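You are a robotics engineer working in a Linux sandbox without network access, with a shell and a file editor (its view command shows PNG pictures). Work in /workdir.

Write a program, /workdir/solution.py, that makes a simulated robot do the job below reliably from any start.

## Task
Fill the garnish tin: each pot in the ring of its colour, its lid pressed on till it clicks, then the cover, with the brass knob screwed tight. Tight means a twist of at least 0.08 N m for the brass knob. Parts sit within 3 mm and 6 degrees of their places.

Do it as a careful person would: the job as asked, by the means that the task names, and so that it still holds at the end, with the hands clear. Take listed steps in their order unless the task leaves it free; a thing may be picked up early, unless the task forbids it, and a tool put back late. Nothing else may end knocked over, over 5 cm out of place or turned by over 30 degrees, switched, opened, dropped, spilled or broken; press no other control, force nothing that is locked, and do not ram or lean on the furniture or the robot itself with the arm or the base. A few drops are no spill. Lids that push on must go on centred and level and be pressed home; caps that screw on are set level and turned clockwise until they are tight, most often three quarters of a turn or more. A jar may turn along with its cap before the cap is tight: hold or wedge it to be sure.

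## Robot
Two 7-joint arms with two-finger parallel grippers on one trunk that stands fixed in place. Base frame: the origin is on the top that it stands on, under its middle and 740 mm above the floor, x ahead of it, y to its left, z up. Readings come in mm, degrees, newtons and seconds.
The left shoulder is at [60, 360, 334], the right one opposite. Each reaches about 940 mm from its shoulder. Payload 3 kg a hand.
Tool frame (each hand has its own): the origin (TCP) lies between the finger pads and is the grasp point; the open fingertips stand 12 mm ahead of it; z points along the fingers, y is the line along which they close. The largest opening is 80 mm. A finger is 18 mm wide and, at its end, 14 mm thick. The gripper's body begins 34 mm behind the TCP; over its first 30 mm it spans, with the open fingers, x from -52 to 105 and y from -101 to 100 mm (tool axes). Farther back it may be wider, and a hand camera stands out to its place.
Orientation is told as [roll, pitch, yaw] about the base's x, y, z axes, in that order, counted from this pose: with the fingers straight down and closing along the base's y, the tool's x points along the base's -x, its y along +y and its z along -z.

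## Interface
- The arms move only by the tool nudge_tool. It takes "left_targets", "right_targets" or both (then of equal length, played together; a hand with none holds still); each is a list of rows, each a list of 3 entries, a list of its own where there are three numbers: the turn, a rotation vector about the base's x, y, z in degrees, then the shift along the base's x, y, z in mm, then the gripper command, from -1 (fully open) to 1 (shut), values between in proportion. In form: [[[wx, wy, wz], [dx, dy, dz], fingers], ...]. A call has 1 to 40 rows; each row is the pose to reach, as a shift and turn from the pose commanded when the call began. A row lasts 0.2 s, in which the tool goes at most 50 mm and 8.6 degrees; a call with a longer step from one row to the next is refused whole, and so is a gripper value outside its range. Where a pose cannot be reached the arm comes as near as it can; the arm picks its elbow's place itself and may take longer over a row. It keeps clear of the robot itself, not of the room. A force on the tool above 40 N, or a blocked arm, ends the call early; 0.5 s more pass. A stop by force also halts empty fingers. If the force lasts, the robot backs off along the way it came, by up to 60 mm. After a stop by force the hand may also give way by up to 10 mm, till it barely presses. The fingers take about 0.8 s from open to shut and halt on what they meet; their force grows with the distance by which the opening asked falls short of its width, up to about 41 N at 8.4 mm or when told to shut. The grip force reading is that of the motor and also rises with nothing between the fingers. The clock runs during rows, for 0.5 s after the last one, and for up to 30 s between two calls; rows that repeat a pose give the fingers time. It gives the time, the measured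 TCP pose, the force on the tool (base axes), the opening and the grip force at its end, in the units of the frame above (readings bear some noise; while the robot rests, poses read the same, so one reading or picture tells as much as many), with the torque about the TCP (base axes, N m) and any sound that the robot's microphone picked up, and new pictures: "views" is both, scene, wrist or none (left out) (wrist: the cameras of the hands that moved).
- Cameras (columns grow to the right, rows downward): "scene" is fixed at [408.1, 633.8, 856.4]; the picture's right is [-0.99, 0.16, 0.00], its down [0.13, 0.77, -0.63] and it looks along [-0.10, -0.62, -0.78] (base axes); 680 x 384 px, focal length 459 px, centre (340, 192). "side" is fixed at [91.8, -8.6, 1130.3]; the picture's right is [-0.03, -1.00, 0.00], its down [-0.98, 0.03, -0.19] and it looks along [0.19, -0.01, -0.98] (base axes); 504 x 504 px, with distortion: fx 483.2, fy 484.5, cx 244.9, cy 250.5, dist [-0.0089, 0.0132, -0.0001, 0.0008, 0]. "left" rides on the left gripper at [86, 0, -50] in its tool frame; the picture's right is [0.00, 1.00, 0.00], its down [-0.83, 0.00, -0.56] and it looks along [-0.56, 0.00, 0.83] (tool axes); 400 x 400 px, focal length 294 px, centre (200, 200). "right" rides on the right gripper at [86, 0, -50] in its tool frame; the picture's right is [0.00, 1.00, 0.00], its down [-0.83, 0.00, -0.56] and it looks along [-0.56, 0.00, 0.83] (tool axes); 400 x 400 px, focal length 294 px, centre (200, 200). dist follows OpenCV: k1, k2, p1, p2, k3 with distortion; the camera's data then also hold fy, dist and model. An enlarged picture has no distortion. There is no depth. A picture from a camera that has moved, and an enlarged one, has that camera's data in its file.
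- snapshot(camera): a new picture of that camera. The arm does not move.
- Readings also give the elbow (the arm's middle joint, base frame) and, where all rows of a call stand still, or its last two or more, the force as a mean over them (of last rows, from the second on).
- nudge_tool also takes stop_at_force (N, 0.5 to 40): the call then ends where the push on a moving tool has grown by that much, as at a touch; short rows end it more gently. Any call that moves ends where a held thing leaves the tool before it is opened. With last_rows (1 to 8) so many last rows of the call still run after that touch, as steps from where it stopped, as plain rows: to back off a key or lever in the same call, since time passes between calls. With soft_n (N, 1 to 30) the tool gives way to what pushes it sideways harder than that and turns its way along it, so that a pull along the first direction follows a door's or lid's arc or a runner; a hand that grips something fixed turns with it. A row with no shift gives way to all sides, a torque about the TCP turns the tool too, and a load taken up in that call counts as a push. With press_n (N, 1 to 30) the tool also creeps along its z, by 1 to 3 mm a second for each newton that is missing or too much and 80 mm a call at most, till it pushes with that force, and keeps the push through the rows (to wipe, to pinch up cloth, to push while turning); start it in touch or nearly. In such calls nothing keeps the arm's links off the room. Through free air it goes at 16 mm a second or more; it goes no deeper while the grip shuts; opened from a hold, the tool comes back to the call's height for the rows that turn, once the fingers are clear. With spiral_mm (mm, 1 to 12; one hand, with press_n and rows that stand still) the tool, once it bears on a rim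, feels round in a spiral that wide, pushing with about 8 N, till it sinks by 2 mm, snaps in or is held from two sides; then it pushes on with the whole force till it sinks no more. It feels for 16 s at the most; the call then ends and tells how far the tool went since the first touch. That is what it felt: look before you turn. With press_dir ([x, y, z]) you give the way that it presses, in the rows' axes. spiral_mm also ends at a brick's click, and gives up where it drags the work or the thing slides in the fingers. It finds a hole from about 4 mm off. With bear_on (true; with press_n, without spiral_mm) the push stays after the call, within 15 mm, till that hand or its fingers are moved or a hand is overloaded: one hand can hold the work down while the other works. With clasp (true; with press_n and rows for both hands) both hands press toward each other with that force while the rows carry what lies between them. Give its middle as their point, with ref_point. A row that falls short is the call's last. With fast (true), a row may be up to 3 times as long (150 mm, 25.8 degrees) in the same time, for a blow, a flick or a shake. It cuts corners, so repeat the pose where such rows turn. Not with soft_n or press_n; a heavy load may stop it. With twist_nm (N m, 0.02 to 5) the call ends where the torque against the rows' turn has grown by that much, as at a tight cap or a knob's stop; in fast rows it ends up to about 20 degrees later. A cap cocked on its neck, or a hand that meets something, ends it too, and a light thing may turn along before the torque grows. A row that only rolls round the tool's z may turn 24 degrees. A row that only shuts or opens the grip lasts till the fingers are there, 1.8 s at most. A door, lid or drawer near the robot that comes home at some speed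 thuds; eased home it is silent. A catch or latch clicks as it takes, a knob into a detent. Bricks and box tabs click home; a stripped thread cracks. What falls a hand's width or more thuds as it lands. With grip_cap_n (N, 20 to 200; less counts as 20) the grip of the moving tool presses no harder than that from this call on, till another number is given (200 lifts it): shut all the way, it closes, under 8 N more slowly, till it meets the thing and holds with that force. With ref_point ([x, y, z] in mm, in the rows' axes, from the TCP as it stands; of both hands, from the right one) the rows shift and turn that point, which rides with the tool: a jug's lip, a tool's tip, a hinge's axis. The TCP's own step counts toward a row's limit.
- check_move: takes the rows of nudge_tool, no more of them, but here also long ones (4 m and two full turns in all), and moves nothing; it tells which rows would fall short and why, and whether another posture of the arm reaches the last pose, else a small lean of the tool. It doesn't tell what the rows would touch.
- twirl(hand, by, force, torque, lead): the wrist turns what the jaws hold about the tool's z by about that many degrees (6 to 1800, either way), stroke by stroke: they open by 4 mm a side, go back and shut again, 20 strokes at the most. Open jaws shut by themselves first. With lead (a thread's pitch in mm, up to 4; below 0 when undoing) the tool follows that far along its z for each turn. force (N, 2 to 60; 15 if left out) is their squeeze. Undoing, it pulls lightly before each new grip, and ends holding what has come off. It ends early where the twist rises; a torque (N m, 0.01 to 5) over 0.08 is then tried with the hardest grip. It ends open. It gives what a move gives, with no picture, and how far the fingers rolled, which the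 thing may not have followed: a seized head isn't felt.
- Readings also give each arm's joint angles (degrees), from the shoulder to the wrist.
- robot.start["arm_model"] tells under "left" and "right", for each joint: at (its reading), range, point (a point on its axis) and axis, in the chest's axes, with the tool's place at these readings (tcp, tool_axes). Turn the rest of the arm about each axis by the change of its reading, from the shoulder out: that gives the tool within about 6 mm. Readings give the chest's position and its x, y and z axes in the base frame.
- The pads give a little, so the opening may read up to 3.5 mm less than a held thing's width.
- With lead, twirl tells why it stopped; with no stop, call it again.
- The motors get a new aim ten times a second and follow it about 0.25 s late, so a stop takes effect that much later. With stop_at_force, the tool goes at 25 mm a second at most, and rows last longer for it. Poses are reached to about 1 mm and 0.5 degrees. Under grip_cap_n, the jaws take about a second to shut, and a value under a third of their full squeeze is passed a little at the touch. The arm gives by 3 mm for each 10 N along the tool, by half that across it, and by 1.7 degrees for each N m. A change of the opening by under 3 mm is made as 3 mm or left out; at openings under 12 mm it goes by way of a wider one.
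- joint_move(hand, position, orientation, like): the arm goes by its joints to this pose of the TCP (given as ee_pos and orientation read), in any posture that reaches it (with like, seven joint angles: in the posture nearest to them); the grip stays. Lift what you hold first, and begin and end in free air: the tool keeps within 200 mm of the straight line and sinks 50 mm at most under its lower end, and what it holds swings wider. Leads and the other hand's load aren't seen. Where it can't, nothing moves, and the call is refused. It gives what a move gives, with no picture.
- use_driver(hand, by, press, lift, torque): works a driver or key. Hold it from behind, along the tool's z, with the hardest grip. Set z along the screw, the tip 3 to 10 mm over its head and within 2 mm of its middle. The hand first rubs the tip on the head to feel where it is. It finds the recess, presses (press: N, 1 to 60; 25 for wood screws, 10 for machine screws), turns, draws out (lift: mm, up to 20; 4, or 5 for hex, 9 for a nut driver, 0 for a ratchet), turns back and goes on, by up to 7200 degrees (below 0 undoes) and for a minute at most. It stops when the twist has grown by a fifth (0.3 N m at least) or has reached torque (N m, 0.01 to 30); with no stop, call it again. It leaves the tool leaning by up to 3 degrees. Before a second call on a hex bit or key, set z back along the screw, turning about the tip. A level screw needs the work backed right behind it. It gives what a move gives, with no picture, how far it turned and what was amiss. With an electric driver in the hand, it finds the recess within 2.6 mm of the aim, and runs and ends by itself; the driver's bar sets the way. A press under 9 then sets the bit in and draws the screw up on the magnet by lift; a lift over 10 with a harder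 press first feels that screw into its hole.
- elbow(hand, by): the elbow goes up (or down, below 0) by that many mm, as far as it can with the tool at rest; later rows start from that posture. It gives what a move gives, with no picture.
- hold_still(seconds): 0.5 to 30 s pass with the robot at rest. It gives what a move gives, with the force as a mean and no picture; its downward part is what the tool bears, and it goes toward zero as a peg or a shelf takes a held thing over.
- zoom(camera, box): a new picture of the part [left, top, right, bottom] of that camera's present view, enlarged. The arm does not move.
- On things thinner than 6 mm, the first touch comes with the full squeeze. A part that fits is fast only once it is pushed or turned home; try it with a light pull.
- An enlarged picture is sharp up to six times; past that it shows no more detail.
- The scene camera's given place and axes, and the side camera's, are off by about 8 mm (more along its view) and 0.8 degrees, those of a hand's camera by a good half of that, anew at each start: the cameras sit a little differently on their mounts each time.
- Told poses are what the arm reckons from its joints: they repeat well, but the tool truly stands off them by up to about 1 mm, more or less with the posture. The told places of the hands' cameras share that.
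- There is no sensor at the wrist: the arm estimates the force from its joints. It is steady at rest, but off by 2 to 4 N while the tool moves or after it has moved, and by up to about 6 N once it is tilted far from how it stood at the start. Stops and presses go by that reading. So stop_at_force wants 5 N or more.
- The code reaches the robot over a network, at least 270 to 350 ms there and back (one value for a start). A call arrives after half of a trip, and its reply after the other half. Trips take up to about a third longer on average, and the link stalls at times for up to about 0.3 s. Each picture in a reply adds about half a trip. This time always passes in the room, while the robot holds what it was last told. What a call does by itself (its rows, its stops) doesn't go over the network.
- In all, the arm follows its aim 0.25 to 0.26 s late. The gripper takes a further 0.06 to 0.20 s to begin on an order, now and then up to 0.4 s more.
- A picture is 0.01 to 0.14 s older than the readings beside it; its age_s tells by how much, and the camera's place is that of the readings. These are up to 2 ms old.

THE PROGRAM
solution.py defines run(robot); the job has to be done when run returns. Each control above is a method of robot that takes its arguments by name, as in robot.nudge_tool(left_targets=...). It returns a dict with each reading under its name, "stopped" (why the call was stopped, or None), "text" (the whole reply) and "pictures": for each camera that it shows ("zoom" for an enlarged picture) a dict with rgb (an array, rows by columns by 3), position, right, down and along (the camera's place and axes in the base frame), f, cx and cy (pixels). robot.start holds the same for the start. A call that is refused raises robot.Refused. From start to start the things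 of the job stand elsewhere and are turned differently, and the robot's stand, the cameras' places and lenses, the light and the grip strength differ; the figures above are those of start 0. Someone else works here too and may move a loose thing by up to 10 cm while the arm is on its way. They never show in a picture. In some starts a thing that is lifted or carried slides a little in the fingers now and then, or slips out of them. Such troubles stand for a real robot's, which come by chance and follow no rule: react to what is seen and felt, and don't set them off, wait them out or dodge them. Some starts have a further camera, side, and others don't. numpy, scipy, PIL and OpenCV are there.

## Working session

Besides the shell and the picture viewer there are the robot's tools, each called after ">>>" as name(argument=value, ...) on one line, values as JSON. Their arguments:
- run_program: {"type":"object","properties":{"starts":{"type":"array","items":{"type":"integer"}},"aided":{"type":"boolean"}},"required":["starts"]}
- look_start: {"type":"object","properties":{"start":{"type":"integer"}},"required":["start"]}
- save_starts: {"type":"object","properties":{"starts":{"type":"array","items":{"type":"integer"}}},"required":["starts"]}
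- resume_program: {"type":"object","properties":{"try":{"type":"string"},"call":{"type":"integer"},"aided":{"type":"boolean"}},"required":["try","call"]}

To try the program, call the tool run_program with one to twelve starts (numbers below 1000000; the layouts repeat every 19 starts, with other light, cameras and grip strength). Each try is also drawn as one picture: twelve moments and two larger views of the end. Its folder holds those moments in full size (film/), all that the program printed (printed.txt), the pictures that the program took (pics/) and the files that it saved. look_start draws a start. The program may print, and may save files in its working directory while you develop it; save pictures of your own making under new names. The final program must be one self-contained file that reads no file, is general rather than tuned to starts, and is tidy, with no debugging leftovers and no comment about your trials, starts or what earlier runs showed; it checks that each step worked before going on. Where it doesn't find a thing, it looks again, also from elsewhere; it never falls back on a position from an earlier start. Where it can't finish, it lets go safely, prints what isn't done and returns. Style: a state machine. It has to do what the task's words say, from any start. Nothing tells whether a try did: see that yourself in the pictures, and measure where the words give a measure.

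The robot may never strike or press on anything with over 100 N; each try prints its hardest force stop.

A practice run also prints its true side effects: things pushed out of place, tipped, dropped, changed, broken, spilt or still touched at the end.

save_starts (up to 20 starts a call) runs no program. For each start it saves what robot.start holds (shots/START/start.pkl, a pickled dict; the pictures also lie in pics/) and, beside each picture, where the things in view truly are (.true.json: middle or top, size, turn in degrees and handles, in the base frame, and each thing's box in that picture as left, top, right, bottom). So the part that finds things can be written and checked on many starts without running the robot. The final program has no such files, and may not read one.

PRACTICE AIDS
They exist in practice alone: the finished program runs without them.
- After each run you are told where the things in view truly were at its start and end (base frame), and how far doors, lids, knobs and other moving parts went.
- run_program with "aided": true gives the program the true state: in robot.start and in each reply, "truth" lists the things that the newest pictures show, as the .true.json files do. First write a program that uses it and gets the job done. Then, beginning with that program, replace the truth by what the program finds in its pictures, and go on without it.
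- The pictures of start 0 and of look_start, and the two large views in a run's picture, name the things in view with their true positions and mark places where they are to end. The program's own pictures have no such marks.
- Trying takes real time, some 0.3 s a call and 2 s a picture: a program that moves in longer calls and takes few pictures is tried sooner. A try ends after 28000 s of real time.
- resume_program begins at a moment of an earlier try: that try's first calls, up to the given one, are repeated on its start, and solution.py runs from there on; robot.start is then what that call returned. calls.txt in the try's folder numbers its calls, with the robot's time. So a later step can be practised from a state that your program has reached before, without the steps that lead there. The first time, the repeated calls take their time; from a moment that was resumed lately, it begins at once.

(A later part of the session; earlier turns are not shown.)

```bash
cd /workdir; cat src/00_head.py src/10_arm.py src/20_room.py
```

```text
"""Fill the garnish tin: seven pots in their rings, their lids, the cover and the brass knob.

The hand cameras survey the table and are calibrated on the tin. A state machine then takes
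one part at a time: plan, look closely, grasp, carry, look again, fit, check.
Lengths are in mm and angles in degrees. A pose is [x, y, z, yaw, tilt]: yaw is the way the
hand camera faces, tilt leans the fingers about their closing line (positive: camera up).
"""
import itertools
from dataclasses import dataclass, replace
from functools import cached_property

import cv2
import numpy as np
from scipy import ndimage
from scipy.optimize import least_squares, linear_sum_assignment
from scipy.spatial.transform import Rotation

HANDS = ("right", "left")
OTHER = {"right": "left", "left": "right"}
FULL_OPEN = 80.0

# The colours of pots and rings, as the logarithms of red over green and of blue over green.
COLOURS = {"red": (1.02, 0.0), "green": (-0.87, -0.64), "white": (-0.13, 0.03), "purple": (0.07, 0.7),
           "yellow": (0.1, -1.08), "blue": (-0.6, 0.7), "pink": (0.43, 0.29)}
RING_CIRCLE = 66.0


@dataclass(frozen=True)
class Shape:
    """A round thing: its size, the height and width of its grip, and what the jaws do there."""
    radius: float
    height: float
    grip_z: float = 0.0
    grip_width: float = 0.0
    opening: float = 0.0
    release: float = 0.0


SHAPES = {
    "tin": Shape(100.0, 60.0),
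    "closed tin": Shape(104.0, 66.0),
    "pot": Shape(24.0, 36.5, 30.0, 47.0, 64.0, 54.0),
    "lid": Shape(27.0, 20.0, 22.8, 12.5, 30.0, 21.0),
    "cover": Shape(104.0, 25.0, 27.3, 21.0, 42.0, 34.0),
    "knob": Shape(15.0, 26.5, 19.5, 28.5, 46.0, 39.0),
}
TINS = ("tin", "closed tin")
# The height of each thing's foot when it is in place.
SEAT = {"ring": 0.0, "pot": 4.0, "lid": 34.0, "cover": 50.0, "knob": 76.0}
# Each part as cylinders about its axis: radius, and the heights of both ends over the foot.
BODIES = {"pot": [(24.0, 1.0, 36.5)], "lid": [(27.0, 1.0, 9.0), (6.8, 10.0, 20.0)],
          "cover": [(104.3, 0.0, 13.5), (88.8, 13.0, 13.0), (11.0, 13.0, 24.3)],
          "knob": [(9.5, 0.0, 11.0), (15.0, 14.0, 22.5)]}
UP = np.array([0.0, 0.0, 1.0])


@dataclass(eq=False)
class Thing:
    """Something of the job, with its middle at xy.

    It stands on the table, unless it has fallen: then `lie` holds its foot and its axis."""
    kind: str
    xy: np.ndarray
    colour: str = ""
    lie: tuple = None

    @property
    def shape(self):
        return SHAPES[self.kind]

    @property
    def placing(self):
        return self.lie or (np.r_[self.xy, 0.0], UP)

    @property
    def top(self):
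        return self.lie[0][2] + lowest_point(self.kind, -self.lie[1]) if self.lie else self.shape.height


class Trouble(Exception):
    """A step did not work as it should."""


class Blocked(Trouble):
    """A hand did not get where it was sent."""


class Refusal(Trouble):
    """The robot would not do what it was asked."""


# ---------------------------------------------------------------------------- geometry

DOWN = np.diag([-1.0, 1.0, -1.0])


def rot_z(degrees):
    c, s = np.cos(np.radians(degrees)), np.sin(np.radians(degrees))
    o = np.zeros_like(c)
    return np.stack([c, -s, o, s, c, o, o, o, o + 1], -1).reshape(np.shape(c) + (3, 3))


def rot_y(degrees):
    c, s = np.cos(np.radians(degrees)), np.sin(np.radians(degrees))
    o = np.zeros_like(c)
    return np.stack([c, o, s, o, o + 1, o, -s, o, c], -1).reshape(np.shape(c) + (3, 3))


def wrap(degrees):
    return (degrees + 180.0) % 360.0 - 180.0


def heading(degrees):
    return np.stack([np.cos(np.radians(degrees)), np.sin(np.radians(degrees))], -1)


def bearing(vector):
    return np.degrees(np.arctan2(vector[..., 1], vector[..., 0]))


def norm(vector):
    return np.linalg.norm(vector, axis=-1)


def unit(vector):
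    return vector / (norm(vector)[..., None] + 1e-9)


def lean_of(axis):
    return np.degrees(np.arctan2(norm(axis[..., :2]), axis[..., 2]))


def square_to(axis):
    """Two directions square to the axis and to each other."""
    first = unit(np.cross(axis, np.eye(3)[abs(axis).argmin()]))
    return np.array([first, np.cross(axis, first)])


def lowest_point(kind, axis):
    """How far below its foot a part with that axis reaches."""
    ends = [(radius, z) for radius, *heights in BODIES[kind] for z in heights] + [(0.0, SHAPES[kind].height)]
    return np.max([radius * norm(axis[..., :2]) - z * axis[..., 2] for radius, z in ends], 0)


def make_pose(xy, z, yaw, tilt=0.0):
    return np.array([xy[0], xy[1], z, yaw, tilt], float)


def axes_of(pose):
    return rot_z(pose[..., 3]) @ rot_y(pose[..., 4]) @ DOWN


def shifted(pose, dx=0.0, dy=0.0, dz=0.0, turn=0.0):
    return pose + np.array([dx, dy, dz, turn, 0.0])


def pose_from(position, axes, near_yaw=0.0):
    yaw = near_yaw + wrap(bearing(axes[:2, 1]) - 90 - near_yaw)
    return np.r_[position, yaw, bearing(np.array([-axes[2, 2], axes[2, 0]]))]


def subdivide(corners, step=40.0, turn=8.0):
    """Poses along a polyline, without its first corner."""
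    poses = []
    for a, b in zip(corners[:-1], corners[1:]):
        count = int(np.ceil(max(norm(b[:3] - a[:3]) / step, norm(b[3:] - a[3:]) / turn, 1e-6)))
        poses.extend(np.linspace(a, b, count + 1)[1:])
    return np.array(poses)


# ---------------------------------------------------------------------------- arm model

SHOULDER = {"right": np.array([60.0, -360.0, 334.0]), "left": np.array([60.0, 360.0, 334.0])}
SIDE = {"right": 1.0, "left": -1.0}
JOINT_SIGN = {hand: np.where(np.arange(7) % 2, 1.0, side) for hand, side in SIDE.items()}
UPPER_ARM = np.array([82.5, 0.0, 316.0])
FOREARM = np.array([-82.5, 0.0, 384.0])
WRIST = np.array([-88.0, 0.0, 207.0])
JOINT_MIN = np.array([-164.0, -99.0, -164.0, 6.0, -164.0, -33.0, -209.0])
JOINT_MAX = np.array([164.0, 99.0, 164.0, 174.0, 164.0, 179.0, 119.0])
PARKED = np.array([-75.0, -25.0, 0.0, 140.0, 0.0, 65.0, -45.0])

# Balls that cover the right arm (the left is its mirror image): joint frame, centre, radius.
LINKS = np.array([
    (0, 0, 0, -180, 57), (0, 0, 0, -125, 57), (0, 0, -25, -65, 57), (0, 0, -72, 0, 57),
    (0, 0, -25, 0, 57), (1, 0, 25, 0, 57), (1, 0, 72, 0, 57), (1, 0, 25, 65, 57),
    (1, 0, 0, 125, 57), (1, 0, 0, 175, 57), (2, -82, 0, -95, 57), (2, -50, 25, -40, 55),
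    (2, 0, 55, 0, 55), (3, 0, -55, 0, 55), (3, -50, -25, 45, 55), (3, -82, 0, 105, 57),
    (4, 0, 0, -225, 57), (4, 0, 40, -180, 48), (4, 0, 80, -135, 32), (4, 0, 88, -95, 32),
    (4, 0, 90, -55, 36), (4, 0, 75, 0, 55), (5, 0, 0, 0, 52), (5, -45, 0, 0, 48),
    (5, -88, 0, -35, 48), (5, -88, 0, 15, 47), (6, 0, 0, -135, 46), (6, 0, 60, -122, 30),
    (6, 0, -60, -122, 30), (6, -35, 0, -52, 22), (6, 50, 0, -75, 14), (6, 86, 0, -55, 24)]
    + [(6, 0, y, -85, 32) for y in (-75, -25, 25, 75)]
    + [(6, 0, y, -56, 24) for y in (-82, -55, -27, 0, 27, 55, 82)], float)
SHOULDER_BALLS, FOREARM_BALLS, HAND_BALLS = slice(0, 7), slice(16, None), slice(26, None)
MOVING_BALLS, ELBOW_BALLS = slice(7, None), slice(13, 20)
# Balls that cover the stand and the arms' feet: centre, radius, and the gap to keep from it.
STAND = np.array(
    [(0, 0, 20, 54, 4), (0, 0, 70, 38, 4), (38, 0, 100, 32, 0), (0, 0, 105, 34, 0),
     (-50, 0, 105, 34, 0), (-90, 0, 110, 38, 0)]
    + [(-8 - 0.235 * (z - 135), 0, z, 24, 10) for z in range(150, 950, 40)], float)
FEET = np.array([(x, y + dy, z, r, gap) for y in (-360, 360) for x, dy, z, r, gap in (
    (60, 0, 30, 75, 38), (60, 0, 105, 62, 47), (-20, -40, 30, 60, 34), (-20, 40, 30, 60, 34),
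    (0, 0, 80, 60, 34))], float)
ARM_GAP = 27.0


def joint_frames(hand, q):
    """Axes and origins of the seven joint frames; the last one is the tool's."""
    angles = q * JOINT_SIGN[hand]
    axes = list(itertools.accumulate(
        ((rot_y if i % 2 else rot_z)(angles[..., i]) for i in range(7)), np.matmul))
    shoulder = SHOULDER[hand] + np.zeros_like(q[..., :3])
    elbow = shoulder + axes[2] @ UPPER_ARM
    wrist = elbow + axes[3] @ FOREARM
    origins = [shoulder, shoulder, elbow, elbow, wrist, wrist, wrist + axes[5] @ WRIST]
    return np.stack(axes, -3), np.stack(origins, -2)


def finger_balls(opening):
    return np.array([(6, x, side * (opening / 2 + y), z, r) for side in (-1, 1) for x, y, z, r in (
        (-3, 7, 5, 7), (3, 7, 5, 7), (0, 10, -9, 11), (0, 13, -25, 13))], float)


def arm_balls(hand, q, extra=None):
    """Centres and radii of the balls that cover the arm in the postures q."""
    balls = LINKS if extra is None else np.vstack([LINKS, extra])
    axes, origins = joint_frames(hand, q)
    frame = balls[:, 0].astype(int)
    offsets = np.einsum("...ij,...j->...i", axes[..., frame, :, :], balls[:, 1:4] * [1, SIDE[hand], 1])
    return origins[..., frame, :] + offsets, balls[:, 4]


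def ball_gap(centres, radii, others, other_radii):
    square = ((centres ** 2).sum(-1)[..., None] + (others ** 2).sum(-1)[..., None, :]
              - 2 * centres @ np.swapaxes(others, -1, -2))
    return (np.sqrt(np.maximum(square, 0)) - radii[:, None] - other_radii).min((-1, -2))


def joint_slack(q):
    return np.minimum(q - JOINT_MIN, JOINT_MAX - q).min(-1)


def postures(hand, pose):
    """Elbow-up joint angles that reach the pose, for a sweep of the last joint."""
    sign = JOINT_SIGN[hand]
    a7 = np.arange(JOINT_MIN[6] + 8, JOINT_MAX[6] - 8, 3.0) * sign[6]
    frame6 = axes_of(pose) @ rot_z(-a7)
    span = pose[:3] - frame6 @ WRIST - SHOULDER[hand]
    upper, fore = norm(UPPER_ARM), norm(FOREARM)
    with np.errstate(invalid="ignore"):
        bend = np.arccos(((span ** 2).sum(1) - upper ** 2 - fore ** 2) / (2 * upper * fore))
        a4 = np.degrees(bend) + bearing(UPPER_ARM[::-2]) - bearing(FOREARM[::-2])
        span4 = rot_y(-a4) @ UPPER_ARM + FOREARM
        span6 = np.einsum("nji,nj->ni", frame6, span)
        half = np.degrees(np.arccos(span4[:, 2] / norm(span6[:, ::2])))
    found = []
    for branch in (1, -1):
        a6 = branch * half - bearing(span6[:, ::-2])
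        a5 = bearing(span4) - bearing(np.einsum("nij,nj->ni", rot_y(a6), span6))
        frame3 = frame6 @ rot_y(-a6) @ rot_z(-a5) @ rot_y(-a4)
        lean = np.where(frame3[:, 2, 0] < 0, 1.0, -1.0)
        a1 = bearing(lean[:, None] * frame3[:, :2, 2])
        a2 = lean * np.degrees(np.arccos(np.clip(frame3[:, 2, 2], -1, 1)))
        a3 = bearing(lean[:, None] * frame3[:, 2, :2] * [-1, 1])
        found.append(np.c_[wrap(np.stack([a1, a2, a3, a4, a5, a6], 1)), a7] * sign)
    q = np.concatenate(found)
    return q[(joint_slack(q) > 3) & (abs(q[:, 2]) < 75) & (abs(q[:, 4]) < 135)]


def awkwardness(q):
    """Small for a posture with an upright elbow, a straight wrist and room in every joint."""
    slack = np.minimum(q - JOINT_MIN, JOINT_MAX - q)
    cramp = np.maximum(1 - slack / [30, 20, 30, 14, 30, 20, 40], 0)
    return (q[..., 2] / 70) ** 2 + (q[..., 4] / 70) ** 2 + 4 * (cramp ** 2).sum(-1)


def follow(hand, q, path):
    """The joint angles along a path when the arm moves as little as it can, or None."""
    trace = []
    for pose in path:
        target = axes_of(pose)
        for _ in range(3):
            axes, origins = joint_frames(hand, q)
            spin = axes[np.arange(7), :, 2 - np.arange(7) % 2] * JOINT_SIGN[hand][:, None]
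            jacobian = np.radians(np.c_[np.cross(spin, origins[6] - origins), 300 * spin].T)
            twist = Rotation.from_matrix(target @ axes[6].T).as_rotvec()
            error = np.r_[pose[:3] - origins[6], 300 * twist]
            ease = np.clip(np.minimum(q - JOINT_MIN, JOINT_MAX - q) / 12, 0.1, 1)
            weighted = jacobian * ease
            q = q + weighted.T @ np.linalg.solve(weighted @ jacobian.T + 1e-3 * np.eye(6), error)
        if norm(error) > 1 or joint_slack(q) < 2:
            return None
        trace.append(q)
    return np.array(trace)


# ---------------------------------------------------------------------------- obstacles

CELL = 10.0
UNSEEN_HEIGHT = 310.0
GRID_ORIGIN = np.array([-150.0, -900.0, 0.0])
GRID_SIZE = (110, 181, 50)
GRID_XY = GRID_ORIGIN[:2] + CELL * np.moveaxis(np.indices(GRID_SIZE[:2]), 0, -1)
# The window sill, which no downward look shows: how far it juts from the wall, and between what heights.
SILL_DEPTH, SILL_LOW, SILL_HIGH = 45.0, 240.0, 290.0
# Until the wall has been seen, it is taken to be this near.
NEAREST_WALL = 770.0


def corner_gap(out, up):
    """The gap to a body, for points so far outside its wall and above its top."""
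    return np.hypot(np.maximum(out, 0), np.maximum(up, 0)) + np.minimum(np.maximum(out, up), 0)


class Room:
    """What the arms have to keep clear of: the robot, the parts and whatever else stands about."""

    def __init__(self):
        self.things, self.contents = [], []
        self.bare = self.ever_bare = self.table = np.zeros(GRID_SIZE[:2], bool)
        self.wall = NEAREST_WALL
        unseen = (GRID_XY[..., 0] > 430) | (abs(GRID_XY[..., 1]) > 560)
        self.set_heights(np.where(unseen, UNSEEN_HEIGHT, 120.0))

    def set_heights(self, heights):
        free = np.arange(GRID_SIZE[2]) * CELL >= heights[..., None]
        free[-1, :, 0] = False
        outside, inside = ndimage.distance_transform_edt(free), ndimage.distance_transform_edt(~free)
        self.distance = CELL * np.where(free, outside - 0.5, 0.5 - inside)

    def set_bare(self, bare):
        """Note where the table is bare; the wall stands at its far edge."""
        self.bare, self.ever_bare = bare, self.ever_bare | bare
        self.table = ndimage.binary_erosion(ndimage.binary_closing(self.ever_bare, iterations=3))
        far = np.where(self.ever_bare, GRID_XY[..., 0], 0.0).max(0)
        edges, counts = np.unique(far[far > np.percentile(far, 75) - 80], return_counts=True)
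        self.wall = edges[counts.argmax()]

    def on_table(self, xy):
        """Whether each place is on the part of the table that no furniture takes up."""
        return ndimage.map_coordinates(self.table, np.moveaxis((xy - GRID_ORIGIN[:2]) / CELL, -1, 0), order=0)

    def wall_gap(self, points):
        out = self.wall - points[..., 0]
        past = np.maximum(SILL_LOW - points[..., 2], points[..., 2] - SILL_HIGH)
        return np.minimum(out, corner_gap(out - SILL_DEPTH, past))

    def furniture_gap(self, points):
        index = np.moveaxis((points - GRID_ORIGIN) / CELL, -1, 0)
        return ndimage.map_coordinates(self.distance, index, order=1, mode="nearest")

    def parts_gap(self, points, ignore=()):
        gap = np.full(points.shape[:-1], 500.0)
        for thing in self.things:
            if thing not in ignore:
                out = norm(points[..., :2] - thing.xy) - thing.shape.radius
                gap = np.minimum(gap, corner_gap(out, points[..., 2] - thing.top))
        return gap

    def solid_gap(self, points, ignore=()):
        """The gap to the parts, with the tin taken as hollow."""
        tin = self.things[0]
        side = corner_gap(abs(norm(points[..., :2] - tin.xy) - 98.5) - 1.5, points[..., 2] - tin.top)
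        inside = [corner_gap(norm(points[..., :2] - xy) - radius, points[..., 2] - top)
                  for xy, radius, top in self.contents]
        return np.minimum.reduce([self.parts_gap(points, [tin, *ignore]), side, *inside])

    def tips_gap(self, points, ignore):
        """The gap of the fingers to the parts; after a fallen part they may reach into the tin."""
        if not any(thing.lie for thing in ignore):
            return self.parts_gap(points, ignore)
        return self.solid_gap(points, ignore) + 4

    def gaps(self, hand, q, idle, extra, ignore=()):
        """For each posture: the gap to spare to the arms, that to parts, stand and wall, and that to furniture.

        The extra balls are the fingers and their load; they may touch the things to ignore."""
        centres, radii = arm_balls(hand, q, extra)
        others, other_radii = arm_balls(OTHER[hand], idle, finger_balls(FULL_OPEN))

        def part(balls):
            return centres[:, balls], radii[balls]

        links, link_radii = part(slice(MOVING_BALLS.start, len(LINKS)))
        tips, tip_radii = part(slice(len(LINKS), None))
        moving, moving_radii = part(MOVING_BALLS)
        to_robot = np.minimum.reduce([
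            ball_gap(moving, moving_radii, others, other_radii) - ARM_GAP,
            ball_gap(*part(FOREARM_BALLS), *part(SHOULDER_BALLS)) - ARM_GAP,
            ball_gap(*part(HAND_BALLS), *part(ELBOW_BALLS)) - ARM_GAP,
            ball_gap(links, link_radii, FEET[:, :3], FEET[:, 3] + FEET[:, 4]),
            ball_gap(tips, tip_radii, FEET[:, :3], FEET[:, 3] + FEET[:, 4]) + 8])
        to_parts = np.minimum.reduce([
            (np.minimum(self.parts_gap(links), links[..., 2]) - link_radii).min(1),
            (self.tips_gap(tips, ignore) - tip_radii).min(1),
            (self.wall_gap(moving) - moving_radii).min(1),
            ball_gap(moving, moving_radii, STAND[:, :3], STAND[:, 3] + STAND[:, 4])])
        return np.c_[to_robot, to_parts, (self.furniture_gap(moving) - moving_radii).min(1)]
```

```bash
cd /workdir; cat src/55_plan.py src/50_drive.py
```

```text
# ---------------------------------------------------------------------------- planning

HOVER_Z = 110.0
CARRY_CLEARANCE = 48.0
LOOK_Z = {"pot": 110.0, "lid": 110.0, "cover": 150.0, "knob": 135.0}
TILTS = ((0,), (12, -12), (24, -24), (34, -34), (44,), (54,))
# Gaps to the robot, the parts and the furniture: near a part, on the way, and what may be given up.
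NEAR_GAPS = np.array([0.0, 4.0, 4.0])
WAY_GAPS = np.array([0.0, 10.0, 12.0])
SLACKS = np.array([(0.0, 0.0, 0.0), (6.0, 2.0, 6.0), (12.0, 3.0, 12.0), (26.0, 4.0, 18.0)])
# A fallen part is let go leaning by one of these angles at most. It rights itself from those
# under 90; from the larger ones an upturned part falls onto its side, to be turned further next time.
LEANS = {"pot": (22, 34, 44, 104, 118, 180), "lid": (12, 30, 48, 62, 148, 180),
         "cover": (6, 22, 44), "knob": (14, 24, 104, 118, 180)}
RESCUE_TILTS = (0, 12, -12, 24, -24, 34, 44)


@dataclass
class Grip:
    """A hand's pose at a part, the jaws' opening, the widths they may shut to, and the tilt for letting go."""
    hand: str
    pose: np.ndarray
    opening: float
    widths: tuple
    last_tilt: float
    cost: float = 0.0


@dataclass
class Plan:
    """How a thing is fetched: the posture at the hover, the way down to it, and the way on.

    The route leads from over the grip to the pose in which the thing is let go: in the tin,
    or else `aside`."""
    thing: Thing
    grip: Grip
    posture: np.ndarray
    descent: list
    route: list
    aside: bool


def grip_height(shape, tilt):
    """How far over its foot a part is gripped, so that leaning fingers stay as high as upright ones."""
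    cos, sin = heading(abs(tilt))
    return shape.grip_z + 9 * sin - 12 * (1 - cos)


def standing_grips(thing, tilts):
    shape = thing.shape
    widths = (shape.grip_width - 3, shape.grip_width + 3)
    return [Grip(hand, make_pose(thing.xy, grip_height(shape, tilt), yaw, tilt), shape.opening, widths, tilt)
            for hand, tilt, yaw in itertools.product(HANDS, tilts, range(0, 360, 15))]


def fallen_grips(thing, most_lean, least_z):
    """The grips on a fallen part after which the hand can lean so that the part leans no more than that."""
    shape, (foot, axis) = thing.shape, thing.lie
    by_stem = thing.kind == "cover" or (thing.kind == "lid" and lean_of(axis) < 100)
    radius, low, high = max(BODIES[thing.kind])
    last_tilts = np.array(sorted(range(-26, 74, 2), key=abs), float)
    grips = []
    for tilt, yaw in itertools.product(RESCUE_TILTS, bearing(axis) + np.arange(0, 360, 15)):
        held = axis @ axes_of(make_pose(foot, 0.0, yaw, tilt))
        leans = lean_of(rot_y(last_tilts) @ DOWN @ held)
        askew = abs(held[1])
        if leans.min() > most_lean or (by_stem and (askew > 0.16 or held[2] > 0.1)):
            continue
        if by_stem:
            place = foot + axis * (grip_height(shape, lean_of(-held)) + 12 * askew)
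            width, opening = shape.grip_width + 3, shape.release + 1
        else:
            place = foot + axis * (low + high) / 2 + 3 * UP
            place[2] = max(place[2], foot[2] - lowest_point(thing.kind, axis) + 19, least_z)
            width = 2 * radius * np.sqrt(1 - askew ** 2) + (high - low) * askew
            opening = width + 9
        last_tilt = last_tilts[(leans <= most_lean).argmax()]
        cost = 3 * askew * np.sqrt(1.1 - askew ** 2) + (abs(tilt) + abs(last_tilt)) / 80
        grips += [Grip(hand, np.r_[place, yaw, tilt], opening, (7.0, width + 3), last_tilt, cost) for hand in HANDS]
    return grips


def in_hand(thing, grip):
    """The foot and axis of a gripped part in the tool's frame."""
    foot, axis = thing.placing
    return np.array([foot - grip.pose[:3], axis]) @ axes_of(grip.pose)


def load_balls(thing, grip):
    """Balls that cover the shut fingers and the lower edge of their load; both edges, if it has fallen."""
    radius, (foot, axis) = thing.shape.radius, in_hand(thing, grip)
    angles = np.linspace(0, 360, int(radius / 4) + 3, endpoint=False)
    edge = foot + (radius - 7) * heading(angles) @ square_to(axis)
    heights = {7.0, max(max(BODIES[thing.kind])[2] - 7, 7.0) if thing.lie else 7.0}
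    balls = [(6, *(ball + z * axis), 8) for ball in edge for z in heights]
    return np.vstack([finger_balls(grip.widths[1] - 3), balls])


def set_down_poses(thing, grip, xy):
    """The poses in which the gripped part touches the table at that spot, or the hand nearly does."""
    z = grip.pose[2]
    if thing.lie:
        upward = (rot_y(grip.last_tilt) @ DOWN)[2]
        foot, axis = in_hand(thing, grip) @ (rot_y(grip.last_tilt) @ DOWN).T
        hand = LINKS[HAND_BALLS, 4] - LINKS[HAND_BALLS, 1:4] @ upward
        z = max(lowest_point(thing.kind, axis) - foot[2], 17.0, hand.max() + 6)
    return [make_pose(xy, z, yaw, grip.last_tilt) for yaw in range(0, 360, 45)]


def goals_for(kind, tin, ring):
    """The poses in which a part sits in its place at a ring with room for the fingers."""
    turns = range(0, 360, 30)
    if kind == "pot":
        turns = (0, 180) if ring else range(0, 360, 60)
    elif kind == "lid" and ring:
        turns = (0, 30, 150, 180, 210, 330)
    z = SEAT[kind] + SHAPES[kind].grip_z
    return [make_pose(ring_centres(tin)[ring], z, tin[2] + 60 * (ring - 1) + turn) for turn in turns]


class Planner:
    """Finds grips and ways for one arm while the other is parked."""

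    def __init__(self, room):
        self.room = room
        self.slack = SLACKS[0]
        self.failures, self.bad_spots = [], []

    def rule_out(self, plan):
        """Do not try this grip, or one much like it, again."""
        self.failures.append(plan.grip)

    def ruled_out(self, grip):
        return any(grip.hand == bad.hand and grip.pose[4] == bad.pose[4] and norm(grip.pose[:3] - bad.pose[:3]) < 10
                   and abs(wrap(grip.pose[3] - bad.pose[3])) < 20 for bad in self.failures)

    def posture(self, hand, pose, opening, ignore):
        """The best posture for a pose, and what it costs; the fingers may touch the things to ignore."""
        q = postures(hand, pose)
        q = q[np.argsort(awkwardness(q))[:24]]
        if not len(q):
            return None, np.inf
        gaps = self.room.gaps(hand, q, PARKED, finger_balls(opening), ignore)
        cost = awkwardness(q) + np.maximum(1 - gaps / 25, 0) ** 2 @ [1, 2, 2]
        cost[(gaps < NEAR_GAPS - self.slack).any(1)] = np.inf
        return q[cost.argmin()], cost.min()

    def passable(self, hand, q, corners, extra, ignore, margins):
        """The posture at the end of a path that the arm can follow without touching, or None."""
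        path = subdivide(corners, 25.0, 10.0)
        trace = follow(hand, q, path)
        if trace is None:
            return None
        gaps = self.room.gaps(hand, np.vstack([q, trace]), PARKED, extra, ignore)
        at_first = gaps[0] - 1.5 + 0.1 * norm(path[:, :2] - corners[0][:2])[:, None]
        return trace[-1] if (gaps[1:] >= np.minimum(margins - self.slack, at_first)).all() else None

    def usable(self, thing, grips, favourite):
        """Those of the grips that an arm can take, the best first."""
        grips = [grip for grip in grips if not self.ruled_out(grip)]
        costs = [self.posture(grip.hand, grip.pose, grip.opening, [thing])[1] + grip.cost
                 + 0.3 * (grip.hand != favourite) + (norm(thing.xy - SHOULDER[grip.hand][:2]) / 720) ** 6
                 for grip in grips]
        return [grips[index] for index in np.argsort(costs) if costs[index] < np.inf]

    def attainable(self, thing, hand, goals):
        """Those of the goals at which the arm has room."""
        ignore = [thing, self.room.things[0]]
        return [goal for goal in goals if self.posture(hand, goal, thing.shape.release, ignore)[1] < np.inf]

    def descent(self, thing, grip):
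        """A clear way down to a grip, and the postures at its top and at its end."""
        above = shifted(grip.pose, dz=max(thing.top + 26 - grip.pose[2], 18.0))
        outward = bearing(thing.xy - SHOULDER[grip.hand][:2])
        hovers = []
        for offset, turn in ((0, 0), (30, 0), (60, 0), (30, 180), (40, 90), (40, -90)):
            xy = grip.pose[:2] + offset * heading(outward + turn)
            hover = make_pose(xy, max(HOVER_Z, above[2] + 35), *grip.pose[3:])
            q, cost = self.posture(grip.hand, hover, grip.opening, [thing])
            hovers.append((cost + offset / 60, hover, q))
            if hovers[0][0] < 0.6:
                break
        for cost, hover, q in sorted(hovers, key=lambda entry: entry[0])[:3]:
            if cost == np.inf:
                break
            corners = [hover, above, grip.pose]
            low = self.passable(grip.hand, q, corners, finger_balls(grip.opening), [thing], NEAR_GAPS)
            if low is not None:
                return corners, q, low
        return None, None, None

    def route(self, thing, grip, q, descent, goals):
        """A way from the grip to one of the goals, straight or round the arm's foot, and low if it can be."""
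        hand, (hover, above, _) = grip.hand, descent
        load = load_balls(thing, grip)
        way_gaps = WAY_GAPS + [0.7 * self.slack[0], 0.0, 0.0]
        for z in (hover[2],) if thing.lie else (grip.pose[2] + CARRY_CLEARANCE, hover[2]):
            start = above + (hover - above) * (z - above[2]) / (hover[2] - above[2])
            lifted = self.passable(hand, q, [grip.pose, above, start], load, [thing], NEAR_GAPS)
            if lifted is None:
                break
            for corners, goal, tins in self.courses(thing, hand, start, goals):
                end = self.passable(hand, lifted, corners, load, [thing], way_gaps)
                if end is not None:
                    end = self.passable(hand, end, [corners[-1], goal], load, [thing, *tins], NEAR_GAPS)
                if end is not None and joint_slack(end) > 6:
                    return [above, *corners, goal]
        return None

    def courses(self, thing, hand, start, goals):
        """Lines from the start to over a goal, which climb only to get over the tin."""
        base, tin = SHOULDER[hand][:2], self.room.things[0]
        first, last = bearing(start[:2] - base), bearing(goals[0][:2] - base)
        tins = [tin] if norm(tin.xy - goals[0][:2]) < 80 else []
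        turned = [shifted(goal, turn=start[3] + wrap(goal[3] - start[3]) + extra - goal[3])
                  for goal in goals for extra in (-360, 0, 360)]
        turned.sort(key=lambda goal: abs(goal[3] - start[3] - last + first))
        for radius, lateness, goal in itertools.product((0, 360, 450), (1, 3), turned[:5]):
            arc = base + radius * heading(np.linspace(first, last, 2 + int(abs(last - first) / 25)))
            bends = [make_pose(xy, start[2], *start[3:]) for xy in [*arc[:-1 if radius else 0], goal[:2]]]
            corners = np.vstack([start, subdivide([start, *bends], 30.0)])
            share = np.cumsum(norm(np.diff(corners[:, :2], axis=0)) + 1e-6)
            to_tin = norm(corners[1:, :2] - tin.xy) - tin.shape.radius - thing.shape.radius
            corners[1:, 2] = np.interp(to_tin, [20, 70], [max(LOOK_Z[thing.kind], start[2]), start[2]])
            corners[1:, 3:] += np.outer((share / share[-1]) ** lateness, goal[3:] - start[3:])
            yield list(corners), goal, tins

    def free_spots(self, thing, hand, near):
        """Bare places where a thing can be put down and gripped afresh, the handiest first."""
        radius = thing.shape.radius
        points = at_level(GRID_XY, 15.0)
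        clear = np.minimum(self.room.parts_gap(points, [thing]), self.room.furniture_gap(points) - 40) - radius
        reach = {arm: norm(GRID_XY - SHOULDER[arm][:2]) for arm in HANDS}
        good = ((ndimage.distance_transform_edt(self.room.bare) * CELL > radius + 15) & (clear > 22)
                & (np.minimum(*reach.values()) > 270) & (reach[hand] > 350) & (reach[hand] < 680)
                & (norm(GRID_XY) > radius + 190))
        cost = norm(GRID_XY - near) - 4 * np.minimum(clear, 80)
        spots = []
        for xy in GRID_XY[good][np.argsort(cost[good])]:
            if len(spots) < 5 and all(norm(xy - spot) > 80 for spot in spots + self.bad_spots):
                spots.append(xy)
        return spots

    def handy_spots(self, thing, hand, goals):
        """The free spots from which an upright hand can take the thing on to the goals."""
        candidates, spots = self.free_spots(thing, hand, thing.xy), []
        origin, thing.lie = (thing.xy, thing.lie), None
        for thing.xy in candidates:
            if len(spots) < 3 and self.fetch(thing, goals, standing_grips(thing, (0,)), hand):
                spots.append(thing.xy)
        thing.xy, thing.lie = origin
        return spots

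    def fetch(self, thing, goals, grips, favourite):
        """A plan to take a thing to one of the goals; if it has fallen or the fingers lean, to a free spot."""
        spots, tries = {}, dict.fromkeys(HANDS, 0)
        seats = {hand: goals if thing.lie else self.attainable(thing, hand, goals) for hand in HANDS}
        for grip in self.usable(thing, grips if any(seats.values()) else [], favourite):
            tries[grip.hand] += 1
            corners, high, low = self.descent(thing, grip) if tries[grip.hand] <= 8 else (None,) * 3
            if corners is None:
                continue
            aside = bool(thing.lie or grip.pose[4])
            if aside and grip.hand not in spots:
                spots[grip.hand] = self.handy_spots(thing, grip.hand, goals)
            choices = [seats[grip.hand]] if not aside else (
                self.attainable(thing, grip.hand, set_down_poses(thing, grip, xy)) for xy in spots[grip.hand])
            for ends in choices:
                route = ends and self.route(thing, grip, low, corners, ends)
                if route:
                    return Plan(thing, grip, high, corners, route, aside)
        return None

    def choose(self, wishes, favourite):
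        """A plan for the first of the wishes, each a thing and its goals, that is easiest to meet."""
        for self.slack, tilts in itertools.product(SLACKS, TILTS):
            for thing, goals in wishes:
                plan = self.fetch(thing, goals, standing_grips(thing, tilts), favourite)
                if plan:
                    return plan
        return None

    def rescue(self, thing, goals, favourite):
        """A plan to take a fallen part to a free spot, and to leave it there as upright as can be."""
        tin = self.room.things[0]
        least_z = 34.0 * (norm(thing.xy - tin.xy) < tin.shape.radius)
        for slacks in (SLACKS[:2], SLACKS[2:]):
            for lean, self.slack in itertools.product(LEANS[thing.kind], slacks):
                plan = self.fetch(thing, goals, fallen_grips(thing, lean, least_z), favourite)
                if plan:
                    return plan
        return None

# ---------------------------------------------------------------------------- moving the arms

class Arms:
    """The robot's controls, in poses and postures, with its latest readings."""

    def __init__(self, robot, room):
        self.robot, self.room = robot, room
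        self.reading = robot.start
        self.asked = {hand: FULL_OPEN for hand in HANDS}
        self.mount = {hand: np.zeros(6) for hand in HANDS}
        self.clicked = False
        self.random = np.random.default_rng(0)

    def call(self, control, **arguments):
        try:
            reply = getattr(self.robot, control)(**arguments)
        except self.robot.Refused as refusal:
            raise Refusal(f"{control} was refused: {refusal}") from refusal
        if "left_ee_pos" in reply:
            self.reading = reply
        self.clicked |= any(line.startswith("heard") and ("snap" in line or "click" in line)
                            for line in reply["text"].splitlines())
        return reply

    def read(self, hand, name):
        return np.array(self.reading[f"{hand}_{name}"], float)

    def joints(self, hand):
        return self.read(hand, "joint angles")

    def axes(self, hand):
        turn = Rotation.from_euler("xyz", self.read(hand, "orientation"), degrees=True)
        return turn.as_matrix() @ DOWN

    def pose(self, hand, near_yaw=None):
        """The measured pose; unless told otherwise, its yaw counts the wrist's full turns too."""
        if near_yaw is None:
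            near_yaw = SIDE[hand] * self.joints(hand) @ [1, 0, 1, 0, -1, 0, -1]
        return pose_from(self.read(hand, "ee_pos"), self.axes(hand), near_yaw)

    def look(self, hand):
        picture = self.call("snapshot", camera=hand)["pictures"][hand]
        joints = {arm: self.joints(arm) for arm in HANDS}
        return View(picture, hand, self.mount[hand], joints, self.read(hand, "opening"))

    # Straight moves

    def rows(self, hand, turns, shifts):
        fingers = 1 - 2 * self.asked[hand] / FULL_OPEN
        return {f"{hand}_targets": [[w.tolist(), d.tolist(), fingers] for w, d in zip(turns, shifts)]}

    def rows_to(self, hand, path):
        turns = Rotation.from_matrix(axes_of(path) @ self.axes(hand).T).as_rotvec(degrees=True)
        return self.rows(hand, turns, path[:, :3] - self.read(hand, "ee_pos"))

    def can_follow(self, hand, corners):
        path = subdivide([self.pose(hand, corners[0][3]), *corners], 120.0, 30.0)
        path = path[np.linspace(0, len(path) - 1, min(len(path), 40)).round().astype(int)]
        return "fall short" not in self.call("check_move", **self.rows_to(hand, path))["text"]

    def nudge(self, hand, *corners, step=40.0, turn=7.5, rest=0, **options):
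        """Go through the poses in straight lines; gives the last reply."""
        path = subdivide([self.pose(hand, corners[0][3]), *corners], step, turn)
        path = np.vstack([path] + [path[-1]] * rest)
        for rows in np.array_split(path, int(np.ceil(len(path) / (40 if options else 20)))):
            reply = self.call("nudge_tool", **self.rows_to(hand, rows), **options)
            if "left the tool" in (reply["stopped"] or ""):
                raise Trouble("the part slipped out of the fingers")
            if reply["stopped"] or norm(self.read(hand, "ee_pos") - rows[-1, :3]) > 5:
                break
        return reply

    def move(self, hand, *corners, **options):
        """Go through the poses in free air and make sure of arriving."""
        reply = self.nudge(hand, *corners, rest=1, **options)
        miss = self.pose(hand, corners[-1][3]) - corners[-1]
        if reply["stopped"] or norm(miss[:3]) > 2.5 or norm(miss[3:]) > 2.5:
            raise Blocked(f"the {hand} hand did not arrive ({reply['stopped'] or 'out of reach'})")

    def lift(self, hand, dz=0.0, rest=1, **options):
        """Go straight up by dz, then stay for some rows; gives the reply."""
        count = int(dz // 25) + 1
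        shifts = np.outer(np.minimum(np.arange(1, count + rest + 1) / count, 1), [0.0, 0.0, dz])
        return self.call("nudge_tool", **self.rows(hand, 0 * shifts, shifts), **options)

    def rise(self, hand, z):
        if self.pose(hand)[2] < z - 3:
            self.lift(hand, z - self.pose(hand)[2])

    def set_fingers(self, hand, opening, **options):
        self.asked[hand] = opening
        self.lift(hand, rest=3, **options)
        return float(self.read(hand, "opening"))

    def feel_toward(self, hand, pose, beyond=0.0, step=5.0, force=8):
        """Go gently to the pose, or beyond, but stop at a touch; gives how far above it the hand ends."""
        height = np.inf
        for _ in range(4):
            reply = self.nudge(hand, shifted(pose, dz=-beyond), step=step, rest=1, stop_at_force=force)
            before, height = height, self.pose(hand)[2] - pose[2]
            if not reply["stopped"] or height < beyond / 2 or before - height < 0.6:
                break
        return height

    def touch_down(self, hand, pose):
        """Lower the load until it bears; gives how far above the pose that is."""
        if self.pose(hand)[2] > pose[2] + 12 and self.feel_toward(hand, shifted(pose, dz=8.0)) > 2:
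            return self.pose(hand)[2] - pose[2]
        return self.feel_toward(hand, pose, beyond=4.0, step=2.0, force=6)

    def press(self, hand, force, **options):
        """Push along the fingers, then take the push off again."""
        self.lift(hand, rest=8, press_n=force, **options)
        self.ease(hand)

    def ease(self, hand):
        push = self.read(hand, "ft_force")[2]
        if push > 4:
            self.lift(hand, 0.3 * (push - 2))

    # Moves by the joints

    def gaps(self, hand, q):
        return self.room.gaps(hand, np.atleast_2d(q), self.joints(OTHER[hand]), finger_balls(self.asked[hand]))

    def swing_is_clear(self, hand, a, b, least):
        q = np.linspace(a, b, 3 + int(abs(b - a).max() / 4))
        tool = joint_frames(hand, q)[1][:, 6]
        stray = norm(tool - np.linspace(tool[0], tool[-1], len(q))).max()
        if stray > 160 or tool[:, 2].min() < tool[[0, -1], 2].min() - 30:
            return False
        centres, radii = arm_balls(hand, q, finger_balls(self.asked[hand]))
        lowest = (centres[..., 2] - radii)[:, MOVING_BALLS].min(1)
        if lowest.min() < min(lowest[0] - 8, 80):
            return False
        from_ends = np.minimum(abs(q - a).max(1), abs(q - b).max(1))
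        return (self.gaps(hand, q) > np.minimum(least + 0.5 * from_ends[:, None], (3.0, 25.0, 25.0))).all()

    def ways(self, hand, start, goal):
        """Chains of postures from start to goal along which the arm touches nothing."""
        least = self.gaps(hand, np.array([start, goal])).min(0) - 2

        def clear(a, b):
            return self.swing_is_clear(hand, a, b, least)

        def stopovers(a, b, count):
            share = self.random.uniform(0.1, 0.9, (count, 1))
            lift = self.random.uniform(0, 1, (count, 1)) * [0, -40, 0, -10, 0, 35, 0]
            q = a + share * (b - a) + lift + self.random.normal(0, 12, (count, 7))
            q = q[joint_slack(q) > 6]
            return q[np.argsort(norm(q - a) + norm(q - b))]

        if clear(start, goal):
            yield [goal]
        for via in stopovers(start, goal, 60):
            if clear(start, via) and clear(via, goal):
                yield [via, goal]
        middle = (start + goal) / 2
        firsts = list(itertools.islice((q for q in stopovers(start, middle, 120) if clear(start, q)), 10))
        lasts = list(itertools.islice((q for q in stopovers(middle, goal, 120) if clear(q, goal)), 10))
        for first, last in itertools.product(firsts, lasts):
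            if clear(first, last):
                yield [first, last, goal]

    def swing(self, hand, goal):
        """Go to a posture round whatever is in the way; tells whether the arm got there."""
        for attempt in range(3):
            way = next(itertools.islice(self.ways(hand, self.joints(hand), goal), attempt, None), None)
            try:
                for q in way or ():
                    axes, origins = joint_frames(hand, q)
                    angles = Rotation.from_matrix(axes[6] @ DOWN).as_euler("xyz", degrees=True)
                    reply = self.call("joint_move", hand=hand, position=origins[6].tolist(),
                                      orientation=angles.tolist(), like=q.tolist())
                    if reply["stopped"]:
                        raise Trouble(f"the {hand} arm was stopped on its way ({reply['stopped']})")
                return way is not None
            except Refusal:
                continue
        return False

    def park(self, hand):
        """Fold the arm away to its side; from a cramped place it first rises."""
        for _ in range(3):
            if abs(self.joints(hand) - PARKED).max() < 12 or self.swing(hand, PARKED):
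                return
            self.lift(hand, 60.0)
        raise Trouble(f"the {hand} arm found no way to its resting place")

    def reach(self, hand, pose):
        """Bring the empty hand to the pose in its easiest posture; tells whether that could be done."""
        q = postures(hand, pose)
        if len(q):
            q = q[(self.gaps(hand, q) > (3.0, 15.0, 15.0)).all(1)]
        return len(q) > 0 and self.swing(hand, q[awkwardness(q).argmin()])
```

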